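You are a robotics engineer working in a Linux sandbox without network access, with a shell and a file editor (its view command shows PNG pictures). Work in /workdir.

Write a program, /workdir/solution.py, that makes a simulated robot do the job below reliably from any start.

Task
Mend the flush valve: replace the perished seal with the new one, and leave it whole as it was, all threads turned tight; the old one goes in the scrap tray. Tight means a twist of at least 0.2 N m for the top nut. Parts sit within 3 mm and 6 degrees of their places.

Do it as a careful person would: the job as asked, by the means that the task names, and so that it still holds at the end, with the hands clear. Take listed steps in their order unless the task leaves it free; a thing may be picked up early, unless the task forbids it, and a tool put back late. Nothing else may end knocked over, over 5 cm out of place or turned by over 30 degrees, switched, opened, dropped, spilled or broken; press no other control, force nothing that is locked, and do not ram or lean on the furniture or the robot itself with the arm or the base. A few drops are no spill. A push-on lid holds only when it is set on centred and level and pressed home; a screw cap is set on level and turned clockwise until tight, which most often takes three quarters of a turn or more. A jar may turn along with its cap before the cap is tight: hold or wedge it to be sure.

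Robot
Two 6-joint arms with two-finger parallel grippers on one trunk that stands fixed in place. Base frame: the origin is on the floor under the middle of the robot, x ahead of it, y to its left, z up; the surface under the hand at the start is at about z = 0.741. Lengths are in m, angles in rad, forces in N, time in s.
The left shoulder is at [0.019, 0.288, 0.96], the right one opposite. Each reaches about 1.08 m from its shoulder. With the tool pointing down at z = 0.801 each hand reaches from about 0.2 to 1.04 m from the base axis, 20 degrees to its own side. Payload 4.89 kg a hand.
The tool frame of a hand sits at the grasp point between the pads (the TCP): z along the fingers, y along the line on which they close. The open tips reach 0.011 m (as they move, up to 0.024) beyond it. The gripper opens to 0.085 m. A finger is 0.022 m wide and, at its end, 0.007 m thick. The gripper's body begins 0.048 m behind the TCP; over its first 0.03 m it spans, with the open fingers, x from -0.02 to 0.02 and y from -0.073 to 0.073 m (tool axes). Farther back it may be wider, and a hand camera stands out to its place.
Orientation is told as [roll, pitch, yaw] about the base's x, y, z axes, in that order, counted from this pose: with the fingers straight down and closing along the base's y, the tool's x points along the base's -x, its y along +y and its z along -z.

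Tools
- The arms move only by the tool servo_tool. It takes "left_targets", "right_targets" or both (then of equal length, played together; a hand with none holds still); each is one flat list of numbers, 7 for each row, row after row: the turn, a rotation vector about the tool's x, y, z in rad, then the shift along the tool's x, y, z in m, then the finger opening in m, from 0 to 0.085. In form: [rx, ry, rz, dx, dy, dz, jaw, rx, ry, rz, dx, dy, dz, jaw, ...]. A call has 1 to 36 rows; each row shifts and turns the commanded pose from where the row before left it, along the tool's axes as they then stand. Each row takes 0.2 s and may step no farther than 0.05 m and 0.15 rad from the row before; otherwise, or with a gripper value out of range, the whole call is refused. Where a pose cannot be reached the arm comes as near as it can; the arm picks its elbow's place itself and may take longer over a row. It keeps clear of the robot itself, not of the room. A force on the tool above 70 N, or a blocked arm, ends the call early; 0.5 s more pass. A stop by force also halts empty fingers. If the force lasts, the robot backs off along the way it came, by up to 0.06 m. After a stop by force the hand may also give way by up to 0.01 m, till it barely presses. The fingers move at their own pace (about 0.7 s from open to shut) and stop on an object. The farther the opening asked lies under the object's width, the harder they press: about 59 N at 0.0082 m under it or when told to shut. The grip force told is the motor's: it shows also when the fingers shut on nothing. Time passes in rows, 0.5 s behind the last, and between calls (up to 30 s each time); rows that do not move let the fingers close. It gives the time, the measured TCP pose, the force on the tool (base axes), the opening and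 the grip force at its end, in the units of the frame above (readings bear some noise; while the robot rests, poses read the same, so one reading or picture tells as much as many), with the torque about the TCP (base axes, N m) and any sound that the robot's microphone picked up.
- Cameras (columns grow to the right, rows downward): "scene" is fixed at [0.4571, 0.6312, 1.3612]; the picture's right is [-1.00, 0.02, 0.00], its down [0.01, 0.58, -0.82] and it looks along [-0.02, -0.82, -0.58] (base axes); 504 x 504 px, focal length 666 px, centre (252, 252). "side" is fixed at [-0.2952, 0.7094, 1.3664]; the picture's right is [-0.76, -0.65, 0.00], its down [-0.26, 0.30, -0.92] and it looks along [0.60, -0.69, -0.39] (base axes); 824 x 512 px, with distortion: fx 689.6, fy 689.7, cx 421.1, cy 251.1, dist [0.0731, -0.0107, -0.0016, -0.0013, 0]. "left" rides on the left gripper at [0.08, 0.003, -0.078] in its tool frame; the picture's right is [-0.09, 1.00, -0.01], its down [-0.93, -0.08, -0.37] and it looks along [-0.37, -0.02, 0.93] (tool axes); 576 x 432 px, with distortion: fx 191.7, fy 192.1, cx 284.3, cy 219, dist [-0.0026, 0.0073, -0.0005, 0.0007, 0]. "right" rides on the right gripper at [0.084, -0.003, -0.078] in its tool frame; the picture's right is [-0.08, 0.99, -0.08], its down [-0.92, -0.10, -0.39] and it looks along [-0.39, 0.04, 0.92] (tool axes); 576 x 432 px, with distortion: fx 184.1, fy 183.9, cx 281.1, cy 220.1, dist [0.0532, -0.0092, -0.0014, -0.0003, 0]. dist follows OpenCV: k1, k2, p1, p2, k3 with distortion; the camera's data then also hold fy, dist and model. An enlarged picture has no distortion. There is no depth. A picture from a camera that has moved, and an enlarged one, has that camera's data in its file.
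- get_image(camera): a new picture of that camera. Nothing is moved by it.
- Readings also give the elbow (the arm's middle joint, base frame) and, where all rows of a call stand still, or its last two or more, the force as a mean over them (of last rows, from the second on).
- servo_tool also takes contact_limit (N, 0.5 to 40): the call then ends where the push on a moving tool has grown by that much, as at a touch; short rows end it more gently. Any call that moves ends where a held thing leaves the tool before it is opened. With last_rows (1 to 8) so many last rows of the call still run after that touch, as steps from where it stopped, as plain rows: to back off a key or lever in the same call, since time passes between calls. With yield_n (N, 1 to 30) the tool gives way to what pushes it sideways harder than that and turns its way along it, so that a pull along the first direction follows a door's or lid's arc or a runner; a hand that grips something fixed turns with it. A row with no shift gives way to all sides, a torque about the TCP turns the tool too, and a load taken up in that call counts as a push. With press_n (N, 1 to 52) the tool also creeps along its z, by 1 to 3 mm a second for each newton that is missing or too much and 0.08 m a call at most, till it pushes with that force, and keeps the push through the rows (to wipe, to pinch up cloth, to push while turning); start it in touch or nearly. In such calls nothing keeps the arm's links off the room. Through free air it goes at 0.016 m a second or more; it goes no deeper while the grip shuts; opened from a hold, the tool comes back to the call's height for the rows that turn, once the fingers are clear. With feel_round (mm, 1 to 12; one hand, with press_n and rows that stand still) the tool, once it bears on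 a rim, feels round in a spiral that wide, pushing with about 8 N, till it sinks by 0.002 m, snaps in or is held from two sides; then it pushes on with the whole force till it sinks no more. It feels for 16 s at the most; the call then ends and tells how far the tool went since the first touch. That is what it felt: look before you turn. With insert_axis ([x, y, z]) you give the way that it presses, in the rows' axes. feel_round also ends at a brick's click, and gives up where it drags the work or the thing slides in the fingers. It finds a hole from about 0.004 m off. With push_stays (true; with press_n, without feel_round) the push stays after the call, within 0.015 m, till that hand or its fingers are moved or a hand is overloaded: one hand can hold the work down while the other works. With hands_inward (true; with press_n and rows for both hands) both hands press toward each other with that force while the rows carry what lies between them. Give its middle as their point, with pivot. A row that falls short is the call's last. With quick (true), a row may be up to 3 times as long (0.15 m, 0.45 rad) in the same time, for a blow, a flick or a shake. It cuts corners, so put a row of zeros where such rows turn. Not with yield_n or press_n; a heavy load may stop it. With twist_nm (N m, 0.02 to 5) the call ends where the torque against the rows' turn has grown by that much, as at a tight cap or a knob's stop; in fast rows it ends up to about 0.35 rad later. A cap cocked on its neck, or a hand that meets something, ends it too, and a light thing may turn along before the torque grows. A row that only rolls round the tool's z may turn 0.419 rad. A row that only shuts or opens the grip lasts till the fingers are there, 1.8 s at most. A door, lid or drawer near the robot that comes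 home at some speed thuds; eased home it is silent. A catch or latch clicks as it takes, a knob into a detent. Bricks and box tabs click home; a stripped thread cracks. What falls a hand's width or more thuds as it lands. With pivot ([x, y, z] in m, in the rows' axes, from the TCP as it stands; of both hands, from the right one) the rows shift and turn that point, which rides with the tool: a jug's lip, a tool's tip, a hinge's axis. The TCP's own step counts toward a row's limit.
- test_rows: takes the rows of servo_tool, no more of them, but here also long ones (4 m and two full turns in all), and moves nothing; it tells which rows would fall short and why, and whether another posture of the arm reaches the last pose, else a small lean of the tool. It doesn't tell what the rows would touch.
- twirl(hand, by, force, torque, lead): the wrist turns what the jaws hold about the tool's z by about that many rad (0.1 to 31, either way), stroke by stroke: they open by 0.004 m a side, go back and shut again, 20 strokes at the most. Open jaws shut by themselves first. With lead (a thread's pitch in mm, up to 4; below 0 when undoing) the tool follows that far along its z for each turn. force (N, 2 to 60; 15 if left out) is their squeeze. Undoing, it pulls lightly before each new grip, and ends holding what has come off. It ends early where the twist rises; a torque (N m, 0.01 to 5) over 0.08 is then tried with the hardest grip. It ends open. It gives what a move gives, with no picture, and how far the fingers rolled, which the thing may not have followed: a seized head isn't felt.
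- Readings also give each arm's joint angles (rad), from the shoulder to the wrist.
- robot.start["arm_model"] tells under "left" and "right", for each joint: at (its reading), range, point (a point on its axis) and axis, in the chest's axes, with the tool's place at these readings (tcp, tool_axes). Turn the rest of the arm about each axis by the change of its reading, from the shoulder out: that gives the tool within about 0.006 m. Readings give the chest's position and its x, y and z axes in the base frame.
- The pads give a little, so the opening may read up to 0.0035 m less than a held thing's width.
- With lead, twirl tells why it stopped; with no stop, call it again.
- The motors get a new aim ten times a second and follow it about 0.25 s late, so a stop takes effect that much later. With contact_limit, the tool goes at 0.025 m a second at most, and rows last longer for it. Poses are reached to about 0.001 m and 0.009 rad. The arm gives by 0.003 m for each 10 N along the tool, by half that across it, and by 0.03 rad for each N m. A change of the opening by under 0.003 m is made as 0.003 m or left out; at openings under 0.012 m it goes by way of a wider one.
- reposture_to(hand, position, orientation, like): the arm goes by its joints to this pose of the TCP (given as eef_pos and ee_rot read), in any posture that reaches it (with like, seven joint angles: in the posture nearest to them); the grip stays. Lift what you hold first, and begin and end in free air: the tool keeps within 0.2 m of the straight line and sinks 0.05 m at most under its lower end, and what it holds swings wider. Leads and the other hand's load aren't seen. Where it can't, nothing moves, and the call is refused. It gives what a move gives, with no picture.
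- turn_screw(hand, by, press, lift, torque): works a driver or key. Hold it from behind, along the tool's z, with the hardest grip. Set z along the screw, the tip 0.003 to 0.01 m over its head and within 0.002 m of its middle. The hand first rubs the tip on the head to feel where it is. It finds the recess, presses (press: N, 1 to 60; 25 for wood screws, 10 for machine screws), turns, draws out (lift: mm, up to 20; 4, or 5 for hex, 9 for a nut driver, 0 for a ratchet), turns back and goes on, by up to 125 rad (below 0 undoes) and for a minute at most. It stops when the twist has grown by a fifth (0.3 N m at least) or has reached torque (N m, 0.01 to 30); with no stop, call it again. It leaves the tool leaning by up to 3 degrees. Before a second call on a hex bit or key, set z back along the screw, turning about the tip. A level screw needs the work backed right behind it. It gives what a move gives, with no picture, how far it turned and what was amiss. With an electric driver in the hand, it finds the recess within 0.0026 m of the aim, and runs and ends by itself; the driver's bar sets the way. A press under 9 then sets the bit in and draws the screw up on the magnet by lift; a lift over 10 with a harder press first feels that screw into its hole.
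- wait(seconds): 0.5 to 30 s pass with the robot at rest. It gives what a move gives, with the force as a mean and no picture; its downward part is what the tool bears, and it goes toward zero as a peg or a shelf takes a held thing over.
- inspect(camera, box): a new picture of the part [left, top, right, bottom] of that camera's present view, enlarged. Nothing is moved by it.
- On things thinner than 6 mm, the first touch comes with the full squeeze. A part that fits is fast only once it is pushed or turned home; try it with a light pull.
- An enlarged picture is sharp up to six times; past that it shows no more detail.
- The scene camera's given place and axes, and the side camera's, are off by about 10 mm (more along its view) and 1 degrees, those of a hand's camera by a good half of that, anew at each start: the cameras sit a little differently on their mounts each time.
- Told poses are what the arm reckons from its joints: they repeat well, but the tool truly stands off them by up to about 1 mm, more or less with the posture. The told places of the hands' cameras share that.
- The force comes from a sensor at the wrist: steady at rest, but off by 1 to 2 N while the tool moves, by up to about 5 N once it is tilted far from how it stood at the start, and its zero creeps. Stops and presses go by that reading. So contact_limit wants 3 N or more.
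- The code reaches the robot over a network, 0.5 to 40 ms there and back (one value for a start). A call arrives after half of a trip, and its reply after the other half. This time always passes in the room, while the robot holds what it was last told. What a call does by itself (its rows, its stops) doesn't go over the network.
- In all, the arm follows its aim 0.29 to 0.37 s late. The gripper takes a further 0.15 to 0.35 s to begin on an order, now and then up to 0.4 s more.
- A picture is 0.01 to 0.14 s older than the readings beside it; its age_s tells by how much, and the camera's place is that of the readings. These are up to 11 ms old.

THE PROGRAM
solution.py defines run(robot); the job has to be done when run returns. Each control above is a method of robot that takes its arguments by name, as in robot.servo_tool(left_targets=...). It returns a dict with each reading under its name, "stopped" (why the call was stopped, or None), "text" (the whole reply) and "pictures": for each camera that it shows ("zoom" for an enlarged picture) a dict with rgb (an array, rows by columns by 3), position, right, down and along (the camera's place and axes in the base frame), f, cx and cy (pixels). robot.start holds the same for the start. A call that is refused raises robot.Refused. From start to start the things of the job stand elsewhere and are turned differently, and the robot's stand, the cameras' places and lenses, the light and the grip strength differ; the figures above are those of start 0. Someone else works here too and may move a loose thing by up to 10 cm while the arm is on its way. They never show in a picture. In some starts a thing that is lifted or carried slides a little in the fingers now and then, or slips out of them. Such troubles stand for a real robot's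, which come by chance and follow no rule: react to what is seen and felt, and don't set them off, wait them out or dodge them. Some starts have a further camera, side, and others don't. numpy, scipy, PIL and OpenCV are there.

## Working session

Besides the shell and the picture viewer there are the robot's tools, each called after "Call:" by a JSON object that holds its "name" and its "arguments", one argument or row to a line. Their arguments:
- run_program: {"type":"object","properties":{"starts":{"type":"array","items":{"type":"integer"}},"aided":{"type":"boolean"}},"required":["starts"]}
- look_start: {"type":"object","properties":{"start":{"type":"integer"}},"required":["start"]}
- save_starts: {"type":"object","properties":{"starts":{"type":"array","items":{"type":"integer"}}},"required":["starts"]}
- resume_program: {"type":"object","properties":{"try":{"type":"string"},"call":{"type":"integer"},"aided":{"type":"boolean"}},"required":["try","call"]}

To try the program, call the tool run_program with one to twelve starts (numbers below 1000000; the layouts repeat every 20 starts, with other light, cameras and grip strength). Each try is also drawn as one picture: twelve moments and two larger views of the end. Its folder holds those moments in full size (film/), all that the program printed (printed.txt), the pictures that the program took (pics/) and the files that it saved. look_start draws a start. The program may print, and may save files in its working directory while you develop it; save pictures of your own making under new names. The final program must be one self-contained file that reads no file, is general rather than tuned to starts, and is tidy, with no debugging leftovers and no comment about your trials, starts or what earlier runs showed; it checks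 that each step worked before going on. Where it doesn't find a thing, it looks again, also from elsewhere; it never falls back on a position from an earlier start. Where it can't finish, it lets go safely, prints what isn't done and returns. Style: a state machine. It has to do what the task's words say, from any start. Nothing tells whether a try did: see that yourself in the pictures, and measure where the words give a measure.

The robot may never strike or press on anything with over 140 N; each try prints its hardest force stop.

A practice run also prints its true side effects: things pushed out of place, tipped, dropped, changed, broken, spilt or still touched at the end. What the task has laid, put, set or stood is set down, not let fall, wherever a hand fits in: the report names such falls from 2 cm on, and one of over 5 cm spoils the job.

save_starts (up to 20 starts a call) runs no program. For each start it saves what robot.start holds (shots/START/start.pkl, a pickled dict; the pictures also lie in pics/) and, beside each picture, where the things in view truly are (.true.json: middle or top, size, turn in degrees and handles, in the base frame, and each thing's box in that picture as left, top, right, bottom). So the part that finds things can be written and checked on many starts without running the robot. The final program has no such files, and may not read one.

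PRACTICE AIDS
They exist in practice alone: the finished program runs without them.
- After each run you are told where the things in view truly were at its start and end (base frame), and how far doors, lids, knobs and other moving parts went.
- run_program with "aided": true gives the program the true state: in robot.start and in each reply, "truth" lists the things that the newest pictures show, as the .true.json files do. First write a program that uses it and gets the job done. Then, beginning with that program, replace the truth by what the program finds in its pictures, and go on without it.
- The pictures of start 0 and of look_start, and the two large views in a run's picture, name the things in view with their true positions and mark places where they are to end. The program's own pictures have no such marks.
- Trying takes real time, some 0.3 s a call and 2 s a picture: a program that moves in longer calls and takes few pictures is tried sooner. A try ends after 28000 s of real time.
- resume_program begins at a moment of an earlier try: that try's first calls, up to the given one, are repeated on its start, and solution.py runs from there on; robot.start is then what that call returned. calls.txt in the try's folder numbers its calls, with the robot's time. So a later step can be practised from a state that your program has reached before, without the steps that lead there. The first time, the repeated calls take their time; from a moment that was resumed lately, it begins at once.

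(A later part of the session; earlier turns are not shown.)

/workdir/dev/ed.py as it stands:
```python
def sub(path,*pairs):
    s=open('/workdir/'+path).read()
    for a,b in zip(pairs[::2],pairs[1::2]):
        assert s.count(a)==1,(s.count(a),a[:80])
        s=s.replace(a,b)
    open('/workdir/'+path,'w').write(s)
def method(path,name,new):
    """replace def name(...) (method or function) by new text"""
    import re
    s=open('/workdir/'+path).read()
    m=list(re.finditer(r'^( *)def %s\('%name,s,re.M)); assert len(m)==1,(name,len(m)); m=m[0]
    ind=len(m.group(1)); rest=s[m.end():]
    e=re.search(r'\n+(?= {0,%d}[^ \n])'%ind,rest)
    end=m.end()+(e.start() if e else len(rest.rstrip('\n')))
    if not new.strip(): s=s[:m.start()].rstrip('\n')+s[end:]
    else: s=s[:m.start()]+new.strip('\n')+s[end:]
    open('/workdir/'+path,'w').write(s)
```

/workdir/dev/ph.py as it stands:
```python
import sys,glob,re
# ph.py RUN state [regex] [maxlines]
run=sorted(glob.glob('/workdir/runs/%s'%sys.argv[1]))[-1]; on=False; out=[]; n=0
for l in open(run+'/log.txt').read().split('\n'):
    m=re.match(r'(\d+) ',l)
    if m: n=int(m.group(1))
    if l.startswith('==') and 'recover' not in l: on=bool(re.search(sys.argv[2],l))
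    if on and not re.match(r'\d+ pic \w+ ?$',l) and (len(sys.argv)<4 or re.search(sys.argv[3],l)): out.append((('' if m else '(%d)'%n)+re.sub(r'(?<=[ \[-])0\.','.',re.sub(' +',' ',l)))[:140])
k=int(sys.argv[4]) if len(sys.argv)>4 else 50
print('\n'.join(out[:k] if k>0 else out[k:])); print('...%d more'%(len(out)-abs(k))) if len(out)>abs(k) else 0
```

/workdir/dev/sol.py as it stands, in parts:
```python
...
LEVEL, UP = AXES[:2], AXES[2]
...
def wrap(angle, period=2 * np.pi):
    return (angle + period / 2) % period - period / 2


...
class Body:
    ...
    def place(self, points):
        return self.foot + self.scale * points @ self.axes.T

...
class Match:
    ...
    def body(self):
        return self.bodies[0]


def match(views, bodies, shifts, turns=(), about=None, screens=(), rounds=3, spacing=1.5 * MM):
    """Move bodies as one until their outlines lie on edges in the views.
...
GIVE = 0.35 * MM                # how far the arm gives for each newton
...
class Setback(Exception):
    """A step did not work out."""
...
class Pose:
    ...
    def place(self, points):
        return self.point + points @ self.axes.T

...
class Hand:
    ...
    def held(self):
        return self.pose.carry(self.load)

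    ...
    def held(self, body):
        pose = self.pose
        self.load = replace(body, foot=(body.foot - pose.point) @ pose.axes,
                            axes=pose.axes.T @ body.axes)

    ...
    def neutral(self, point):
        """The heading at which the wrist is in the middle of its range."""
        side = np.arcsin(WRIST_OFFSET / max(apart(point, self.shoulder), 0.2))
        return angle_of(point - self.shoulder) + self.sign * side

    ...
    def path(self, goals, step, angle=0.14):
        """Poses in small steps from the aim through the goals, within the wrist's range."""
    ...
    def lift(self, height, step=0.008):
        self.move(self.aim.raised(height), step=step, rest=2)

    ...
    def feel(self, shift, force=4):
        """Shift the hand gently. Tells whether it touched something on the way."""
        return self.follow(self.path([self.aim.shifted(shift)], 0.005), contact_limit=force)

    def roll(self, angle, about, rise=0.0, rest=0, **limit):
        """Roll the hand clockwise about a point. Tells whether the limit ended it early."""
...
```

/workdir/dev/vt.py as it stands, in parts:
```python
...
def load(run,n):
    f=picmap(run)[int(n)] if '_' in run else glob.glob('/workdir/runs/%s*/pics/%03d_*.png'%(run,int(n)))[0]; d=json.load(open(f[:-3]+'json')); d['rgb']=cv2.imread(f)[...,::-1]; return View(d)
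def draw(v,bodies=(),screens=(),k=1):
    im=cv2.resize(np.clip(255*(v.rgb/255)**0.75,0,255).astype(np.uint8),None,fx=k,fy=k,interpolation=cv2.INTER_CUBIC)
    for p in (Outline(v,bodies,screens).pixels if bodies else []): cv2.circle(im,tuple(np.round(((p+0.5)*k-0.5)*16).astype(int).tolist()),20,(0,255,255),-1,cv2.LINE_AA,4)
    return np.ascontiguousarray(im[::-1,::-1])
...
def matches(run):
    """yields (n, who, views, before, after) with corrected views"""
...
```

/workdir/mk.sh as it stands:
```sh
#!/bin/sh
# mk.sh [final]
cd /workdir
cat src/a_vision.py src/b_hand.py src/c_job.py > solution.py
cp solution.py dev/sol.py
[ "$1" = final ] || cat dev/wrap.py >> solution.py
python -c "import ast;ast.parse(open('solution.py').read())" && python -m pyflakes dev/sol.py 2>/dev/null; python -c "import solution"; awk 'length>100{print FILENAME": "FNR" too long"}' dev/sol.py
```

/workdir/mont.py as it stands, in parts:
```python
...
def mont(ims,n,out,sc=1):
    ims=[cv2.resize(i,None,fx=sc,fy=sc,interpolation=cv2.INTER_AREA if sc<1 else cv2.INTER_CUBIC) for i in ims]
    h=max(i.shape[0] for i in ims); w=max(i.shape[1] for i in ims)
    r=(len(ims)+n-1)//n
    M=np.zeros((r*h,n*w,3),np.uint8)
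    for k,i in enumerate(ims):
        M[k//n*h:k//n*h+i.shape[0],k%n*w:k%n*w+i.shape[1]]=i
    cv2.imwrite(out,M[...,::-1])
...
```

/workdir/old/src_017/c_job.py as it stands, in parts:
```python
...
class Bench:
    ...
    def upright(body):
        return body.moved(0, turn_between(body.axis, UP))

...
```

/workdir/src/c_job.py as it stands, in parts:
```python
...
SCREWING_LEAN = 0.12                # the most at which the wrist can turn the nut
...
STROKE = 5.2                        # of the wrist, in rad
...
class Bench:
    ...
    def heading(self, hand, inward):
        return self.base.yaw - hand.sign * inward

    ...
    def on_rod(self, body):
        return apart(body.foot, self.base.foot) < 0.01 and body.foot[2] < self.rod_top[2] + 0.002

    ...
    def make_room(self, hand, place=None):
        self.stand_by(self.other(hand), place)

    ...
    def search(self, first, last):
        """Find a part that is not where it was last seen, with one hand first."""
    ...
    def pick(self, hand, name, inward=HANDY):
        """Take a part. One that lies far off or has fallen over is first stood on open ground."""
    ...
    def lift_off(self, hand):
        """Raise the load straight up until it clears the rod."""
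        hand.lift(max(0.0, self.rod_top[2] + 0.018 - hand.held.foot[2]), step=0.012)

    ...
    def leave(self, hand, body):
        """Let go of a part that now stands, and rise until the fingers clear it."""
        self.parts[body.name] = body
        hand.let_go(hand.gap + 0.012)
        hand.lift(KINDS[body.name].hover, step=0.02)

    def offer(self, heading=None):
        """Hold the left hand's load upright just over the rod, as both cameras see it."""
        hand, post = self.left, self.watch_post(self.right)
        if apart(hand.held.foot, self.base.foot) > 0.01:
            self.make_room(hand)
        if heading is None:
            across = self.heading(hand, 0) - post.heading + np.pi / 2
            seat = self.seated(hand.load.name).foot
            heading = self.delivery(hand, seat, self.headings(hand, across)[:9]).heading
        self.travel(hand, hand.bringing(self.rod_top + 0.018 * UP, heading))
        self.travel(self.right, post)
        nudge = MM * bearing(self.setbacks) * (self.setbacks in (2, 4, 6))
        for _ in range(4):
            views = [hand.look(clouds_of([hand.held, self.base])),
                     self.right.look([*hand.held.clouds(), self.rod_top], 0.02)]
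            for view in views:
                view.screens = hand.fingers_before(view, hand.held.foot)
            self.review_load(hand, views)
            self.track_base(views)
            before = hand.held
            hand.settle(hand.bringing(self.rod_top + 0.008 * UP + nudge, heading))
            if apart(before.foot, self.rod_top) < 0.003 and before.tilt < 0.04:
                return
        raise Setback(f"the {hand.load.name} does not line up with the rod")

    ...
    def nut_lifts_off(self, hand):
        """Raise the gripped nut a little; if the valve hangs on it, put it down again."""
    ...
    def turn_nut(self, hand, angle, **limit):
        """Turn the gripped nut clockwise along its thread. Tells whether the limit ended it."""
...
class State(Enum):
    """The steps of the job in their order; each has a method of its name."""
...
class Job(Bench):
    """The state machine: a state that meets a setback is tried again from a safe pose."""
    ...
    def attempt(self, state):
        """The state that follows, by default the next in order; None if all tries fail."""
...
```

Call:
{"name": "run_program", "arguments": {
  "starts": [4407,4716,5008,1218,4819,2017,4102,3003],
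  "aided": true
}}

```text
start 4407: the program ran to its end; ended at 589 s after 405 calls; force stops 0; side effects: none; picture: runs/030_start4407/film.png
truly, at the start (base frame, m): new seal middle [0.699, 0.208, 0.761], turned 83.0 degrees; valve float middle [0.632, 0.003, 0.792], turned -97.0 degrees; valve housing middle [0.632, 0.003, 0.808], turned -97.0 degrees; top nut middle [0.632, 0.003, 0.872], turned -97.0 degrees; perished seal middle [0.632, 0.003, 0.77], turned -97.0 degrees; scrap top [0.641, -0.213, 0.75], turned -64.0 degrees; scrap tray middle [0.641, -0.213, 0.759], turned -64.0 degrees; flush valve base middle [0.632, 0.003, 0.809], turned -97.0 degrees; valve board middle [0.592, 0.008, 0.745], turned -97.0 degrees; yellow t-shirt middle [0.863, 0.413, 0.761], its own corners (two of the hem, then the upper outer ends) [[0.802, 0.438, 0.734], [0.82, 0.348, 0.734], [0.847, 0.318, 0.734], [0.829, 0.5, 0.734]], the middle of its top edge [0.959, 0.38, 0.734], 20% lying open
truly, at the end (base frame, m): new seal middle [0.7, 0.208, 0.761], turned 83.0 degrees; lift tube middle [0.633, 0.005, 0.807], turned -98.0 degrees; valve float middle [0.632, 0.006, 0.792], turned -111.0 degrees; valve housing middle [0.633, 0.004, 0.808], turned -95.0 degrees; top nut middle [0.633, 0.004, 0.879], turned -29.0 degrees; perished seal middle [0.633, 0.004, 0.77], turned -97.0 degrees; scrap top [0.641, -0.213, 0.75], turned -64.0 degrees; valve board middle [0.593, 0.008, 0.745], turned -97.0 degrees; flush valve base middle [0.633, 0.004, 0.809], turned -97.0 degrees; scrap tray middle [0.641, -0.213, 0.759], turned -64.0 degrees; valve leaflet middle [0.929, -0.078, 0.865], turned -91.0 degrees; green dispenser bottle middle [0.669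, 0.218, 0.552], turned -97.0 degrees; green pump head middle [0.629, 0.123, 0.513], turned -97.0 degrees; orange pump head middle [0.622, 0.064, 0.513], turned -97.0 degrees; thumb nut middle [0.608, -0.123, 0.51], turned -97.0 degrees; thumb nut middle [0.615, -0.064, 0.51], turned -97.0 degrees

start 4716: the program ran to its end; ended at 662 s after 479 calls; force stops 0; side effects: none; picture: runs/030_start4716/film.png
truly, at the start (base frame, m): new seal middle [0.545, 0.18, 0.765], turned -111.0 degrees; valve float middle [0.491, -0.012, 0.794], turned -94.0 degrees; valve housing middle [0.491, -0.012, 0.809], turned -94.0 degrees; top nut middle [0.491, -0.012, 0.869], turned -94.0 degrees; perished seal middle [0.491, -0.012, 0.774], turned -94.0 degrees; scrap top [0.504, -0.204, 0.754], turned 68.0 degrees; scrap tray middle [0.504, -0.204, 0.763], turned 68.0 degrees; valve leaflet middle [0.738, -0.111, 0.871], turned -100.0 degrees; flush valve base middle [0.491, -0.012, 0.81], turned -94.0 degrees
truly, at the end (base frame, m): new seal middle [0.545, 0.18, 0.765], turned -110.0 degrees; lift tube middle [0.491, -0.012, 0.808], turned -117.0 degrees; valve float middle [0.49, -0.011, 0.794], turned -126.0 degrees; valve housing middle [0.491, -0.011, 0.809], turned -93.0 degrees; top nut middle [0.491, -0.011, 0.875], turned -111.0 degrees; perished seal middle [0.491, -0.011, 0.774], turned -94.0 degrees; scrap top [0.504, -0.204, 0.754], turned 68.0 degrees; flush valve base middle [0.491, -0.011, 0.81], turned -94.0 degrees; valve board middle [0.454, -0.009, 0.75], turned -94.0 degrees; scrap tray middle [0.504, -0.204, 0.763], turned 68.0 degrees; valve leaflet middle [0.738, -0.111, 0.871], turned -100.0 degrees
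Setback while trying to start the nut on its thread: the left hand was stopped: stopped in row 10 (left hand): the held thing left the tool; the commanded pose is now the measured one
Setback while trying to start the nut on its thread: the left hand was stopped: stopped in row 7 (left hand): the held thing left the tool; the commanded pose is now the measured one

start 5008: the program ran to its end; ended at 671 s after 506 calls; force stops 0; side effects: none; picture: runs/030_start5008/film.png
truly, at the start (base frame, m): new seal middle [0.477, 0.111, 0.771], turned -99.0 degrees; lift tube middle [0.425, -0.084, 0.814], turned -92.0 degrees; valve float middle [0.425, -0.084, 0.8], turned -92.0 degrees; valve housing middle [0.425, -0.084, 0.815], turned -92.0 degrees; top nut middle [0.425, -0.084, 0.874], turned -92.0 degrees; perished seal middle [0.425, -0.084, 0.78], turned -92.0 degrees; scrap top [0.455, -0.283, 0.761], turned 2.0 degrees; valve leaflet middle [0.738, -0.217, 0.877], turned -102.0 degrees; scrap tray middle [0.455, -0.283, 0.769], turned 2.0 degrees; fire extinguisher middle [0.585, -0.646, 0.911], turned 178.0 degrees; flush valve base middle [0.425, -0.084, 0.816], turned -92.0 degrees; yellow t-shirt middle [0.625, 0.342, 0.772], its own corners (two of the hem, then the upper outer ends) [[0.563, 0.363, 0.746], [0.588, 0.274, 0.746], [0.618, 0.246, 0.746], [0.585, 0.426, 0.746]], the middle of its top edge [0.724, 0.317, 0.746], 20% lying open; valve board middle [0.388, -0.083, 0.756], turned -92.0 degrees
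truly, at the end (base frame, m): new seal middle [0.478, 0.111, 0.771], turned -99.0 degrees; lift tube middle [0.426, -0.084, 0.814], turned -139.0 degrees; valve float middle [0.426, -0.084, 0.8], turned -137.0 degrees; valve housing middle [0.426, -0.083, 0.815], turned -95.0 degrees; top nut middle [0.426, -0.084, 0.88], turned -111.0 degrees; perished seal middle [0.427, -0.084, 0.78], turned -92.0 degrees; scrap top [0.455, -0.283, 0.761], turned 2.0 degrees; scrap tray middle [0.455, -0.283, 0.769], turned 2.0 degrees; flush valve base middle [0.426, -0.084, 0.816], turned -92.0 degrees; valve board middle [0.388, -0.083, 0.756], turned -92.0 degrees; valve leaflet middle [0.738, -0.217, 0.877], turned -102.0 degrees
Setback while trying to start the nut on its thread: the nut has turned in the fingers

start 1218: the program ran to its end; ended at 645 s after 445 calls; force stops 0; side effects: none; picture: runs/030_start1218/film.png
truly, at the start (base frame, m): new seal middle [0.527, 0.326, 0.774], turned -88.0 degrees; lift tube middle [0.501, 0.132, 0.818], turned -86.0 degrees; valve float middle [0.501, 0.132, 0.804], turned -86.0 degrees; valve housing middle [0.501, 0.132, 0.818], turned -86.0 degrees; top nut middle [0.501, 0.132, 0.88], turned 45.0 degrees; perished seal middle [0.501, 0.132, 0.783], turned -86.0 degrees; scrap top [0.547, -0.066, 0.763], turned -28.0 degrees; scrap tray middle [0.547, -0.066, 0.772], turned -28.0 degrees; flush valve base middle [0.501, 0.132, 0.819], turned -86.0 degrees; valve board middle [0.464, 0.129, 0.759], turned -86.0 degrees; valve leaflet middle [0.802, 0.137, 0.88], turned -96.0 degrees; yellow t-shirt middle [0.654, 0.577, 0.775], its own corners (two of the hem, then the upper outer ends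) [[0.59, 0.591, 0.749], [0.624, 0.506, 0.749], [0.656, 0.481, 0.749], [0.604, 0.656, 0.749]], the middle of its top edge [0.755, 0.563, 0.749], 20% lying open; fire extinguisher middle [0.72, -0.408, 0.915], turned -176.0 degrees
truly, at the end (base frame, m): new seal middle [0.527, 0.326, 0.774], turned -88.0 degrees; lift tube middle [0.502, 0.132, 0.818], turned -86.0 degrees; valve float middle [0.502, 0.132, 0.804], turned -85.0 degrees; valve housing middle [0.502, 0.133, 0.818], turned -87.0 degrees; top nut middle [0.501, 0.132, 0.883], turned -92.0 degrees; perished seal middle [0.501, 0.132, 0.783], turned -86.0 degrees; scrap top [0.547, -0.066, 0.763], turned -28.0 degrees; valve board middle [0.464, 0.129, 0.759], turned -86.0 degrees; flush valve base middle [0.501, 0.132, 0.819], turned -86.0 degrees; scrap tray middle [0.547, -0.066, 0.772], turned -28.0 degrees; valve leaflet middle [0.802, 0.137, 0.88], turned -96.0 degrees; yellow t-shirt middle [0.654, 0.577, 0.775], its own corners (two of the hem, then the upper outer ends) [[0.59, 0.591, 0.749], [0.624, 0.506, 0.749], [0.656, 0.481, 0.749], [0.604, 0.656, 0.749]], the middle of its top edge [0.755, 0.563, 0.749], 20% lying open
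Setback while trying to start the nut on its thread: the nut did not take the thread
Setback while trying to start the nut on its thread: the nut did not take the thread
Setback while trying to start the nut on its thread: the nut did not take the thread

start 4819: the program ran to its end; ended at 545 s after 387 calls; force stops 0; side effects: none; picture: runs/030_start4819/film.png
truly, at the start (base frame, m): new seal middle [0.54, 0.146, 0.76], turned 71.0 degrees; lift tube middle [0.481, -0.06, 0.807], turned -93.0 degrees; valve float middle [0.481, -0.06, 0.792], turned -93.0 degrees; valve housing middle [0.481, -0.06, 0.808], turned -93.0 degrees; top nut middle [0.481, -0.06, 0.872], turned -93.0 degrees; perished seal middle [0.481, -0.06, 0.77], turned -93.0 degrees; scrap top [0.511, -0.266, 0.749], turned -15.0 degrees; flush valve base middle [0.481, -0.06, 0.809], turned -93.0 degrees; scrap tray middle [0.511, -0.266, 0.758], turned -15.0 degrees; valve board middle [0.442, -0.058, 0.745], turned -93.0 degrees; yellow t-shirt middle [0.683, 0.365, 0.76], its own corners (two of the hem, then the upper outer ends) [[0.621, 0.386, 0.734], [0.645, 0.297, 0.734], [0.674, 0.269, 0.733], [0.643, 0.449, 0.733]], the middle of its top edge [0.782, 0.339, 0.734], 20% lying open; valve leaflet middle [0.789, -0.075, 0.865], turned -89.0 degrees; fire extinguisher middle [0.633, -0.625, 0.898], turned 177.0 degrees
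truly, at the end (base frame, m): new seal middle [0.54, 0.146, 0.76], turned 71.0 degrees; lift tube middle [0.48, -0.06, 0.807], turned -93.0 degrees; valve float middle [0.479, -0.06, 0.792], turned -93.0 degrees; valve housing middle [0.481, -0.06, 0.808], turned -93.0 degrees; top nut middle [0.481, -0.06, 0.877], turned 162.0 degrees; perished seal middle [0.481, -0.06, 0.77], turned -93.0 degrees; scrap top [0.511, -0.266, 0.749], turned -15.0 degrees; scrap tray middle [0.511, -0.266, 0.758], turned -15.0 degrees; flush valve base middle [0.481, -0.06, 0.809], turned -93.0 degrees; valve board middle [0.442, -0.058, 0.745], turned -93.0 degrees; valve leaflet middle [0.789, -0.075, 0.865], turned -89.0 degrees

start 2017: the program ran to its end; ended at 522 s after 384 calls; force stops 0; side effects: none; picture: runs/030_start2017/film.png
truly, at the start (base frame, m): new seal middle [0.53, 0.182, 0.769], turned -71.0 degrees; lift tube middle [0.476, -0.022, 0.814], turned -92.0 degrees; valve float middle [0.476, -0.022, 0.8], turned -92.0 degrees; valve housing middle [0.476, -0.022, 0.815], turned -92.0 degrees; top nut middle [0.476, -0.022, 0.877], turned 43.0 degrees; perished seal middle [0.476, -0.022, 0.778], turned -92.0 degrees; scrap top [0.492, -0.219, 0.758], turned 135.0 degrees; yellow t-shirt middle [0.672, 0.406, 0.77], its own corners (two of the hem, then the upper outer ends) [[0.61, 0.426, 0.743], [0.636, 0.338, 0.743], [0.665, 0.31, 0.743], [0.631, 0.489, 0.743]], the middle of its top edge [0.771, 0.382, 0.743], 20% lying open; scrap tray middle [0.492, -0.219, 0.767], turned 135.0 degrees
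truly, at the end (base frame, m): new seal middle [0.53, 0.182, 0.769], turned -71.0 degrees; lift tube middle [0.478, -0.021, 0.814], turned -92.0 degrees; valve float middle [0.478, -0.021, 0.8], turned -92.0 degrees; valve housing middle [0.477, -0.021, 0.815], turned -92.0 degrees; top nut middle [0.477, -0.022, 0.882], turned -32.0 degrees; perished seal middle [0.477, -0.022, 0.778], turned -92.0 degrees; scrap top [0.493, -0.219, 0.758], turned 135.0 degrees; flush valve base middle [0.477, -0.022, 0.816], turned -92.0 degrees; valve board middle [0.438, -0.021, 0.754], turned -92.0 degrees; scrap tray middle [0.493, -0.219, 0.767], turned 135.0 degrees; valve leaflet middle [0.769, -0.078, 0.874], turned -90.0 degrees

start 4102: the program ran to its end; ended at 601 s after 431 calls; force stops 0; side effects: none; picture: runs/030_start4102/film.png
truly, at the start (base frame, m): new seal middle [0.561, 0.224, 0.765], turned -101.0 degrees; lift tube middle [0.53, 0.014, 0.812], turned -87.0 degrees; valve float middle [0.53, 0.014, 0.797], turned -87.0 degrees; valve housing middle [0.53, 0.014, 0.813], turned -87.0 degrees; top nut middle [0.53, 0.014, 0.877], turned -4.0 degrees; perished seal middle [0.53, 0.014, 0.775], turned -87.0 degrees; scrap top [0.568, -0.19, 0.754], turned 175.0 degrees; scrap tray middle [0.568, -0.19, 0.762], turned 175.0 degrees; fire extinguisher middle [0.736, -0.53, 0.905], turned -177.0 degrees; flush valve base middle [0.53, 0.014, 0.814], turned -87.0 degrees; valve leaflet middle [0.77, 0.024, 0.87], turned -92.0 degrees; yellow t-shirt middle [0.689, 0.457, 0.765], its own corners (two of the hem, then the upper outer ends) [[0.626, 0.472, 0.739], [0.658, 0.386, 0.739], [0.69, 0.36, 0.738], [0.641, 0.537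, 0.738]], the middle of its top edge [0.79, 0.441, 0.739], 20% lying open; valve board middle [0.491, 0.012, 0.75], turned -87.0 degrees
truly, at the end (base frame, m): new seal middle [0.561, 0.224, 0.765], turned -101.0 degrees; lift tube middle [0.532, 0.015, 0.812], turned -87.0 degrees; valve float middle [0.532, 0.015, 0.797], turned -85.0 degrees; valve housing middle [0.531, 0.016, 0.813], turned -86.0 degrees; top nut middle [0.531, 0.015, 0.882], turned 115.0 degrees; perished seal middle [0.531, 0.015, 0.775], turned -87.0 degrees; scrap top [0.568, -0.19, 0.754], turned 175.0 degrees; flush valve base middle [0.531, 0.015, 0.814], turned -87.0 degrees; valve board middle [0.491, 0.012, 0.75], turned -87.0 degrees; scrap tray middle [0.568, -0.19, 0.762], turned 175.0 degrees; valve leaflet middle [0.77, 0.024, 0.87], turned -92.0 degrees
Setback while trying to start the nut on its thread: the nut did not take the thread

start 3003: the program ran to its end; ended at 549 s after 397 calls; force stops 0; side effects: none; picture: runs/030_start3003/film.png
truly, at the start (base frame, m): new seal middle [0.567, 0.261, 0.772], turned -93.0 degrees; lift tube middle [0.511, 0.058, 0.818], turned -93.0 degrees; valve float middle [0.511, 0.058, 0.804], turned -93.0 degrees; valve housing middle [0.511, 0.058, 0.819], turned -93.0 degrees; top nut middle [0.511, 0.058, 0.884], turned 138.0 degrees; perished seal middle [0.511, 0.058, 0.782], turned -93.0 degrees; scrap top [0.524, -0.154, 0.761], turned 88.0 degrees; scrap tray middle [0.524, -0.154, 0.769], turned 88.0 degrees; valve leaflet middle [0.749, 0.045, 0.876], turned -90.0 degrees; flush valve base middle [0.511, 0.058, 0.82], turned -93.0 degrees; valve board middle [0.471, 0.06, 0.756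], turned -93.0 degrees; yellow t-shirt middle [0.712, 0.483, 0.772], its own corners (two of the hem, then the upper outer ends) [[0.65, 0.504, 0.745], [0.675, 0.415, 0.745], [0.704, 0.386, 0.745], [0.672, 0.567, 0.745]], the middle of its top edge [0.811, 0.457, 0.746], 20% lying open
truly, at the end (base frame, m): new seal middle [0.567, 0.261, 0.772], turned -93.0 degrees; lift tube middle [0.512, 0.058, 0.818], turned -99.0 degrees; valve float middle [0.512, 0.058, 0.804], turned -91.0 degrees; valve housing middle [0.511, 0.058, 0.819], turned -94.0 degrees; top nut middle [0.512, 0.058, 0.889], turned -97.0 degrees; perished seal middle [0.512, 0.058, 0.782], turned -93.0 degrees; scrap top [0.524, -0.154, 0.761], turned 88.0 degrees; valve board middle [0.471, 0.06, 0.756], turned -93.0 degrees; flush valve base middle [0.512, 0.058, 0.82], turned -93.0 degrees; scrap tray middle [0.524, -0.154, 0.769], turned 88.0 degrees; valve leaflet middle [0.749, 0.045, 0.876], turned -90.0 degrees
```

```bash
cd /workdir; cat > dev/ns.py <<'EOF'
import glob,re,sys
import numpy as np
def P(l): return np.array(re.search(r't\d+ \[(.*?)\]',l).group(1).split(),float)
def F(l): return np.array(re.search(r'F\[(.*?)\]',l).group(1).split(),float)
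for f in sorted(glob.glob('/workdir/runs/%s*/log.txt'%sys.argv[1])):
    print(f[14:-8]); nut=None; base=None; cur=None; var=''
    for l in open(f):
        m=re.search(r'\{top nut \[(.*?)\] y\S+ t(\d+)',l)
        if m: nut=np.array(m.group(1).split(),float); nt=m.group(2)
        m=re.search(r'\{ve base \[(.*?)\]',l)
        if m: base=np.array(m.group(1).split(),float)
        if l.startswith('== start_nut'): var='B' if '_b' in l else 'A'
        if 'review_load nut' in l: err=re.search(r'ERR\[.*?\]',l); err=err and err.group(0); sup=l.split()[4]
        if 'rod end' in l: rerr=re.search(r'ERR\[.*?\]',l); rerr=rerr and rerr.group(0)
        if 'l offer/' in l: z0=P(l)[2]
        if re.search(r'l (start_nut|_start_b)/feel',l): cur=[]; zt=P(l)[2]
        if cur is not None and re.search(r'l (start_nut|_start_b|turn_nut)/(lift|roll)',l):
            cur.append('%+.1f/%+.1f%s'%(P(l)[2]-zt,F(l)[2],'TW' if 'TWIST' in l else ''))
            if 'turn_nut' in l: print('  ',var,sup,err,rerr,'touch %+.1f'%(zt-z0+8),*cur); cur=None
        if 'SETBACK' in l: print('     ',l[11:70].strip())
        if 'is_seated housing' in l and (float(l.split()[4])<0.7 or abs(float(re.search(r' (\S+)\] tilt',l).group(1)))>1.5): print('     ',l.strip()[:90])
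EOF
python dev/ns.py 030
```

```text
030_start1218
   A 0.94 ERR[1.6 -0.6 0.6] ERR[0.3 -0.3 1.0] touch -0.9 -1.1/+1.6 -1.2/+0.8
      Setback('the nut did not take the thread')
   A 0.92 ERR[1.3 -1.3 0.5] ERR[0.8 0.2 1.0] touch -0.5 +0.0/+3.1 -1.1/+2.5
      Setback('the nut did not take the thread')
   A 0.93 ERR[1.8 -1.8 0.2] ERR[0.8 0.2 1.0] touch -2.0 +0.0/+2.9 -1.8/-2.4
   B 0.78 ERR[1.5 -1.4 -0.1] ERR[1.0 0.4 1.0] touch -2.1 -0.6/-1.5 -0.2/+0.1 -0.3/+2.6 -0.4/+5.3 -1.5/+3.6
   A 0.93 ERR[1.3 -0.9 0.4] ERR[0.7 0.0 1.0] touch -2.3 +0.8/+1.8 -0.8/-2.5
   B 0.88 ERR[1.4 -0.9 -0.1] ERR[0.5 -0.2 1.0] touch -1.4 +0.0/+3.2 -0.9/+1.1 -1.1/+4.6 -1.3/+4.6 -2.5/-1.4
   A 0.90 ERR[1.9 -1.7 -0.5] ERR[0.4 -0.7 1.0] touch -1.3 -0.2/+3.0 -0.7/+2.0
      Setback('the nut did not take the thread')
   A 0.80 ERR[2.6 -1.1 -1.1] ERR[0.2 0.3 1.0] touch -2.4 -0.1/+2.8 -1.7/-2.7
   B 0.81 ERR[1.1 -0.2 1.9] ERR[0.2 0.4 1.0] touch -4.1 +0.0/+3.0 -1.9/-2.2 -2.1/+3.4 -2.1/+3.6 -3.4/+3.2
030_start2017
   A 0.98 ERR[0.2 -1.0 2.2] ERR[0.2 -0.3 1.2] touch -2.7 +0.2/-1.3 -0.7/-3.3
   B 0.98 ERR[0.2 -0.0 1.9] ERR[0.9 0.2 1.2] touch -2.3 -0.2/+0.0 -0.6/-0.7 -1.1/+0.5 -0.8/+3.2 -1.6/+3.8
   A 0.96 ERR[0.2 -0.4 2.1] ERR[0.3 -0.7 1.2] touch -3.7 -0.1/+1.9 -0.9/-0.6
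   B 0.96 ERR[0.5 -0.1 1.9] ERR[0.9 -0.7 1.2] touch -3.6 -0.1/+2.4 -1.4/-0.1 -1.4/+1.4 -1.4/+3.8 -2.6/+2.0
   A 1.00 ERR[0.9 0.0 2.1] ERR[1.1 -0.6 1.2] touch +0.0 -0.1/+1.2 -2.0/-4.3
   B 0.98 ERR[0.9 -0.3 2.0] ERR[1.0 -0.4 1.2] touch -0.4 -0.2/+1.5 -1.7/-1.0 -1.6/+1.1 -1.6/+3.3 -2.5/+1.1
030_start3003
   A 1.00 ERR[0.2 0.3 1.7] ERR[0.3 -0.4 1.1] touch -1.5 +0.1/+2.6 -0.8/+0.3
   B 1.00 ERR[0.0 -0.3 2.2] ERR[0.5 0.5 1.1] touch -2.0 +0.0/+2.8 -1.3/-0.1 -1.3/+2.0 -1.3/+4.5 -1.9/+2.4
   A 0.98 ERR[0.2 0.5 1.4] ERR[0.6 0.2 1.1] touch -1.7 +0.1/+3.5 -1.0/+0.8
   B 0.98 ERR[0.4 0.0 1.2] ERR[0.9 0.3 1.1] touch -2.7 +0.2/+3.0 -1.3/+0.6 -1.3/+2.9 -1.3/+4.9 -2.5/+2.6
   A 0.98 ERR[0.0 -0.2 2.3] ERR[-0.1 0.5 1.1] touch -1.8 +0.4/+0.6 -1.0/-2.1
   B 1.00 ERR[0.6 0.4 2.1] ERR[-0.1 0.6 1.1] touch -1.7 +0.1/+2.6 -1.1/+1.4 -1.0/+3.3 -1.0/+3.5 -2.1/+0.4
030_start4102
   A 0.95 ERR[0.5 0.2 0.1] ERR[1.0 0.6 1.2] touch -1.8 -0.1/+2.3 -1.2/-0.5
   B 0.93 ERR[1.1 -0.5 0.3] ERR[1.4 0.5 1.2] touch -3.2 +0.7/+0.0 +0.4/+0.2 -0.4/+0.6 -0.5/+4.7 -1.5/+3.2
   A 0.93 ERR[1.3 -0.6 -0.0] ERR[0.9 -0.1 1.2] touch -1.2 -0.2/+2.8 -2.5/-3.9
   B 0.88 ERR[1.4 -0.0 0.6] ERR[1.3 0.3 1.2] touch -1.2 -0.1/+2.1 -1.2/-0.5 -2.4/-0.7 -2.6/+2.1 -3.5/-0.1
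   A 0.95 ERR[0.5 -0.3 -0.1] ERR[1.3 0.4 1.2] touch -1.6 -0.2/+2.3 -1.7/-0.7
      Setback('the nut did not take the thread')
   A 0.92 ERR[0.5 0.4 0.3] ERR[1.2 0.6 1.2] touch -2.3 -0.1/+2.7 -1.8/-2.5
   B 0.95 ERR[0.9 0.1 0.0] ERR[1.1 0.2 1.2] touch -1.0 -0.1/+2.1 -1.4/-0.6 -1.5/+1.4 -1.6/+3.5 -3.2/-0.6
030_start4407
   A 0.96 ERR[1.0 0.6 0.6] ERR[1.4 0.2 -0.8] touch -0.5 +0.0/+3.5 -0.7/+4.2
      match is_seated housing sup 0.69 d[0.4 -0.3 0.3] tilt 0.4 ERR[1.0 0.5 -0.5] ttilt 0
   B 0.97 ERR[1.2 0.4 0.3] ERR[1.5 0.3 -0.8] touch -1.0 -0.1/+2.6 -1.3/+1.3 -1.3/+3.2 -1.4/+3.2 -2.4/+2.9
   A 0.97 ERR[1.5 0.5 -0.0] ERR[0.8 0.2 -0.8] touch +1.3 +0.0/+3.1 -1.6/-2.2
   B 1.00 ERR[1.4 0.5 0.6] ERR[1.5 0.1 -0.8] touch -0.8 +0.1/+3.4 -1.2/+1.8 -1.2/+2.0 -1.3/+4.1 -2.2/+3.2
   A 0.98 ERR[1.4 0.2 0.5] ERR[1.3 0.7 -0.8] touch +0.3 +0.1/+2.6 -0.8/+2.5
   B 1.00 ERR[0.7 0.4 0.6] ERR[1.5 0.4 -0.8] touch -0.4 +0.0/+3.0 -1.7/+1.3 -1.6/+3.7 -1.3/+3.9 -1.7/+2.6
030_start4716
   A 1.00 ERR[0.7 -1.5 -1.1] ERR[0.2 -0.0 0.2] touch -2.8 -0.1/+4.5 -0.8/+1.4
   B 1.00 ERR[0.5 -1.2 -0.6] ERR[-0.9 -0.2 0.2] touch -2.9 +0.1/+3.5 -1.1/+0.2 -1.1/+4.5 -1.1/+3.3 -2.1/+0.2
   A 1.00 ERR[0.6 -1.3 -1.2] ERR[-0.9 -0.1 0.2] touch -3.2 +0.1/+3.1 -0.8/+3.8
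   B 0.98 ERR[0.9 -1.4 -0.9] ERR[-0.4 -0.3 0.2] touch -3.0 +0.4/+3.2 -0.9/+0.4 -0.9/+2.9 -0.9/+5.0 -1.8/+3.0
   A 1.00 ERR[0.9 -1.0 -0.9] ERR[-0.5 0.3 0.2] touch -2.6 -0.1/+3.2 -1.1/+0.7TW
      match is_seated housing sup 0.86 d[4.8 -4.5 5.2] tilt 3.5 ERR[-1.3 -0.8 -0.2] ttilt 4
   B 1.00 ERR[0.9 -0.9 -0.7] ERR[-0.1 -0.3 0.2] touch -2.6 +0.0/+2.9 -1.3/+0.7 -1.3/+2.6 -1.4/+5.2 -2.0/+3.2
030_start4819
   A 0.94 ERR[0.6 -0.5 0.5] ERR[0.4 0.0 1.1] touch -1.7 -1.0/-0.2 -1.3/-3.2
   B 0.97 ERR[0.0 -0.3 1.5] ERR[0.3 -0.3 1.1] touch -2.4 -0.1/+2.7 -1.1/-0.1 -1.1/+4.0 -1.2/+4.0 -1.7/+2.4
   A 0.95 ERR[-0.5 0.1 1.1] ERR[-0.1 -0.2 1.1] touch -3.3 +0.0/+1.9 -1.0/+0.8
   B 0.92 ERR[-0.2 -0.8 1.0] ERR[-0.0 0.7 1.1] touch -2.8 -0.1/+2.0 -0.2/+2.7 -0.1/+2.5 -0.1/+2.7 -0.7/+3.5
   A 0.97 ERR[-0.3 -0.1 1.5] ERR[0.2 -0.2 1.1] touch -3.4 -0.1/+2.0 -1.0/+0.3
   B 0.96 ERR[0.2 0.1 1.5] ERR[0.3 0.2 1.1] touch -3.2 +0.4/+2.2 -0.4/+2.1 -0.4/+2.7 -0.4/+3.0 -0.8/+5.2
030_start5008
   A 0.83 ERR[1.8 -1.1 -0.1] ERR[0.6 1.1 1.4] touch -2.6 -0.5/-1.1 -0.8/-2.0
   B 0.88 ERR[2.8 -0.9 -0.9] ERR[0.8 0.6 1.4] touch -1.9 -0.1/+3.0 -0.7/+3.2 -0.7/+3.5 -0.6/+3.5 -2.0/-0.1
   A 0.67 ERR[2.0 -0.4 -0.1] ERR[0.9 0.5 1.4] touch -3.7 -0.2/+3.0 -1.2/+0.4
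   B 0.75 ERR[2.5 -1.5 -1.2] ERR[1.1 1.2 1.4] touch -2.3 +0.0/+3.1 -1.5/+0.3 -1.6/+2.8 -1.6/+3.1 -2.3/+4.9
   A 0.65 ERR[3.4 -1.3 -2.1] ERR[0.9 0.6 1.4] touch -2.9 +0.0/+3.4 -2.1/-0.1
      match is_seated housing sup 0.79 d[-4.2 -5.6 5.0] tilt 3.4 ERR[0.1 -0.6 1.7] ttilt 4
   B 0.85 ERR[1.7 -0.2 0.5] ERR[0.4 0.3 1.4] touch -3.2 -0.2/-0.8 -0.2/+0.6 -0.3/+3.3 -0.3/+3.6 -1.4/+2.6
```

```bash
cd /workdir; cat > /tmp/e5.py <<'EOF'
import sys; sys.path.insert(0,'/workdir/dev')
from ed import *
method('src/c_job.py','start_nut','''
    def start_nut(self):
        """Turn the nut backwards under a light push, so that it settles, and then forwards."""
        hand = self.left
        self.pick(hand, "nut")
        if not self.on_rod(hand.held) or self.nut_lifts_off(hand):
            self.lift_off(hand)
            self.offer()
            if abs(hand.upright_lean) > SCREWING_LEAN:
                raise Setback("the nut has turned in the fingers")
            self.make_room(hand)
            ahead = wrap(hand.aim.heading - hand.neutral(self.base.foot)) + STROKE / 2
            hand.roll(ahead, hand.aim.place(hand.load.foot))
            hand.tare += hand.push
            if not hand.feel(-0.016 * UP):
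                raise Setback("the nut did not meet the rod")
            hand.lift(-0.0015)
            hand.roll(-STROKE, hand.aim.place(hand.load.foot), rest=2)
            for _ in range(2):
                hand.lift((hand.push - 4) * GIVE)
            self.turn_nut(hand, STROKE, twist_nm=0.15)
            if self.nut_lifts_off(hand):
                raise Setback("the nut did not take the thread")
        self.leave(hand, hand.held.upright())
''')
EOF
python /tmp/e5.py; ./mk.sh; cd dev; cat > t64.py <<'EOF'
from vt import *
run='030_start5008'; ims=[]; done=set()
M={}
for n,who,views,a,b in matches(run):
    if who=='review_load' and a[0].name=='nut' and a[0].foot[2]>0.85: M[n]=(views,a,b)
print(list(M))
for n in list(M)[1:4]:
    views,a,b=M[n]; vs=views()
    for v in vs:
        m=match([v],b,[0.003*v.axes[:,0],0.003*v.axes[:,1]])
        print(n,'%.2f'%m.support,1000*(m.body.foot-b[0].foot))
        ims.append(draw(v,b))
mont(ims,4,'/workdir/pics/a.png',0.7)
EOF
python t64.py; cd ..; python dev/ph.py 030_start5008 'start_nut|seat_h' 'review_load|SETB|calib|set_down|shut' 50; grep -a calib runs/030_start5008/log.txt runs/030_start1218/log.txt
```

```text
[150, 193, 197, 243, 247, 308, 356, 359, 437, 440, 444, 487]
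193 0.91 [0.08 0.09 0.02]
193 0.00 [-0.92  1.25  1.5 ]
197 0.98 [ 0.02 -0.01  0.01]
197 0.00 [-1.87  2.06  2.21]
243 0.87 [-0.    0.04 -0.01]
243 0.00 [-1.06  1.04  1.04]
143 l shut/set_jaw t190 [310.2 -200.0 784.3] F[-.0 -.1 -.2] M-.03 g27.6 
(150) match review_load nut sup .83 d[1.5 -.2 -1.8] tilt .5 ERR[1.8 -1.1 -.1] ttilt 0
(193) match review_load nut sup .88 d[3.4 -.2 -.2] tilt .9 ERR[1.8 -.4 -.3] ttilt 0
(197) match review_load nut sup .65 d[.6 -.5 -.7] tilt .2 ERR[2.4 -.7 -.3] ttilt 1
(197) match review_load nut sup .88 d[1.0 -.7 -1.3] tilt .2 ERR[2.8 -.9 -.9] ttilt 1
(243) match review_load nut sup .79 d[2.7 -.9 -.8] tilt .9 ERR[.9 -.3 .5] ttilt 1
(247) match review_load nut sup .69 d[-.6 .2 .6] tilt 1.1 ERR[1.3 -.2 .8] ttilt 1
(247) match review_load nut sup .67 d[.1 -.1 -.2] tilt .5 ERR[2.0 -.4 -.1] ttilt 1
301 l shut/set_jaw t401 [310.3 -200.7 784.4] F[-.7 -.5 .4] M0.01 g26.8 
(308) match review_load nut sup .73 d[1.2 -1.5 -1.0] tilt .8 ERR[2.2 -1.4 -.8] ttilt 0
(308) match review_load nut sup .75 d[1.5 -1.6 -1.3] tilt .7 ERR[2.5 -1.5 -1.2] ttilt 0
(356) match review_load nut sup .71 d[2.4 -.8 .8] tilt 1.7 ERR[.8 .3 1.1] ttilt 1
(356) match review_load nut sup .63 d[4.1 -1.4 -1.1] tilt .3 ERR[2.3 -.2 -.8] ttilt 1
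(359) match review_load nut sup .65 d[.7 -.4 -.4] tilt .6 ERR[3.2 -1.2 -1.8] ttilt 1
(359) match review_load nut sup .65 d[.8 -.4 -.7] tilt 1.2 ERR[3.4 -1.3 -2.1] ttilt 1
386 l shut/set_jaw t516 [424.7 -84.9 844.6] F[.3 1.9 1.3] M-.11 g67.6 
(389) match review_load housing sup .77 d[-.7 -.1 -.0] tilt 3.9 ERR[.0 .6 1.4] ttilt 4
(437) match review_load nut sup .89 d[3.1 -1.4 -.6] tilt .8 ERR[1.6 -.3 -.1] ttilt 0
(440) match review_load nut sup .61 d[.6 -.0 -.5] tilt .2 ERR[2.2 -.9 -.7] ttilt 1
(440) match review_load nut sup .83 d[-1.8 .8 1.5] tilt 5.7 ERR[.6 -.3 1.3] ttilt 1
(444) match review_load nut sup .74 d[.2 -.1 -.1] tilt .4 ERR[.7 .0 2.2] ttilt 7
(444) match review_load nut sup .72 d[.2 -.0 -.1] tilt .8 ERR[.7 .1 2.2] ttilt 7
455 l set_down/travel t602 [367.1 81.6 828.8] F[-.0 -.9 .9] M0.00 g26.8 {top nut [368 85 809] y-24 t8}
(456) match review_load nut sup .92 d[.4 -.5 .5] tilt 1.5 ERR[-.2 -.3 2.8] ttilt 8
457 l set_down/travel t604 [367.0 82.6 823.6] F[-.5 -.9 .6] M-.02 g26.8 {top nut [367 85 804] y-24 t6}
458 l set_down/feel t606 [367.1 82.7 784.9] F[-.9 -.4 .4] M-.01 g26.8 TOUCH {top nut [367 86 766] y-24 t4}
480 l shut/set_jaw t629 [426.7 26.8 783.7] F[-1.0 -.7 1.2] M0.00 g26.8 
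(487) match review_load nut sup .85 d[.9 -1.2 -1.2] tilt .8 ERR[1.7 -.2 .5] ttilt 0
runs/030_start5008/log.txt:   calib [425.6 -84.4 758.1] scale 0.9253 yaw -2.3 [-3.3 -4.9 -10.0 0.2 -16.4 -5.6] ERR[0.6 -0.4 1.4] ttilt 0
runs/030_start5008/log.txt:   calib [425.3 -84.2 757.0] scale 0.9253 yaw -2.3 [-1.7 1.8 -4.6 -14.0 -2.4 -0.6] ERR[0.3 -0.2 0.2] ttilt 0
runs/030_start1218/log.txt:   calib [501.2 131.6 760.1] scale 0.9367 yaw 3.9 [-4.3 1.7 -8.8 -1.2 -1.2 -2.0] ERR[0.2 -0.4 1.0] ttilt 0
runs/030_start1218/log.txt:   calib [500.7 131.7 759.6] scale 0.9367 yaw 3.9 [-2.9 -6.1 3.3 -1.9 -13.5 2.3] ERR[-0.3 -0.3 0.6] ttilt 0
```

View /workdir/pics/a.png

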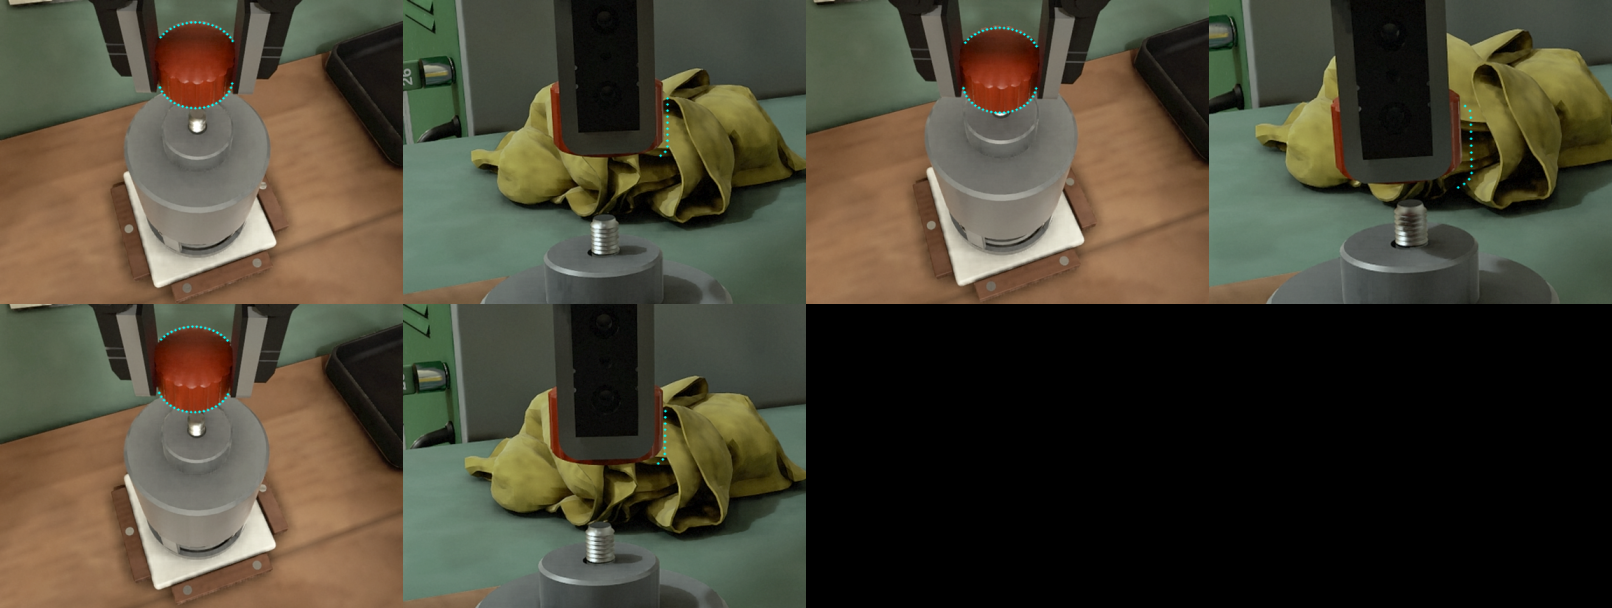

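```bash
cd /workdir; cat > /tmp/e6.py <<'EOF'
import sys; sys.path.insert(0,'/workdir/dev')
from ed import *
sub('src/c_job.py','''            across = self.heading(hand, 0) - post.heading + np.pi / 2
''','''            skew = 0.9 if hand.load.name == "nut" else 0.0      # or a finger would hide it
            across = self.heading(hand, 0) - post.heading + np.pi / 2 + skew
''')
EOF
python /tmp/e6.py; cat > dev/nuttest.py <<'EOF'


# ======== dev only: repeated nut starts
_is0=Job.is_seated; _once=[]
def _is(s,name):
    r=_is0(s,name)
    if name=='nut' and not _once: _once.append(1); return False
    return r
Job.is_seated=_is
def _run(self):
    for s in (State.FIND_VALVE,State.MEASURE_VALVE,State.SURVEY_BOARD,State.UNSCREW_NUT):
        if not self.attempt(s): return
    for k in range(3):
        for s in [State.PARK_NUT]*(k in(0,2))+[State.START_NUT,State.SEAT_HOUSING]+[State.UNSCREW_NUT]*(k<2):
            if not self.attempt(s): return
    s=State.TIGHTEN_NUT
    while s and s is not State.ALIGN_HOUSING: s=self.attempt(s)
Job.run=_run
EOF
./mk.sh; cat dev/nuttest.py >> solution.py; python -c "import solution"
```

```text
(no output)
```

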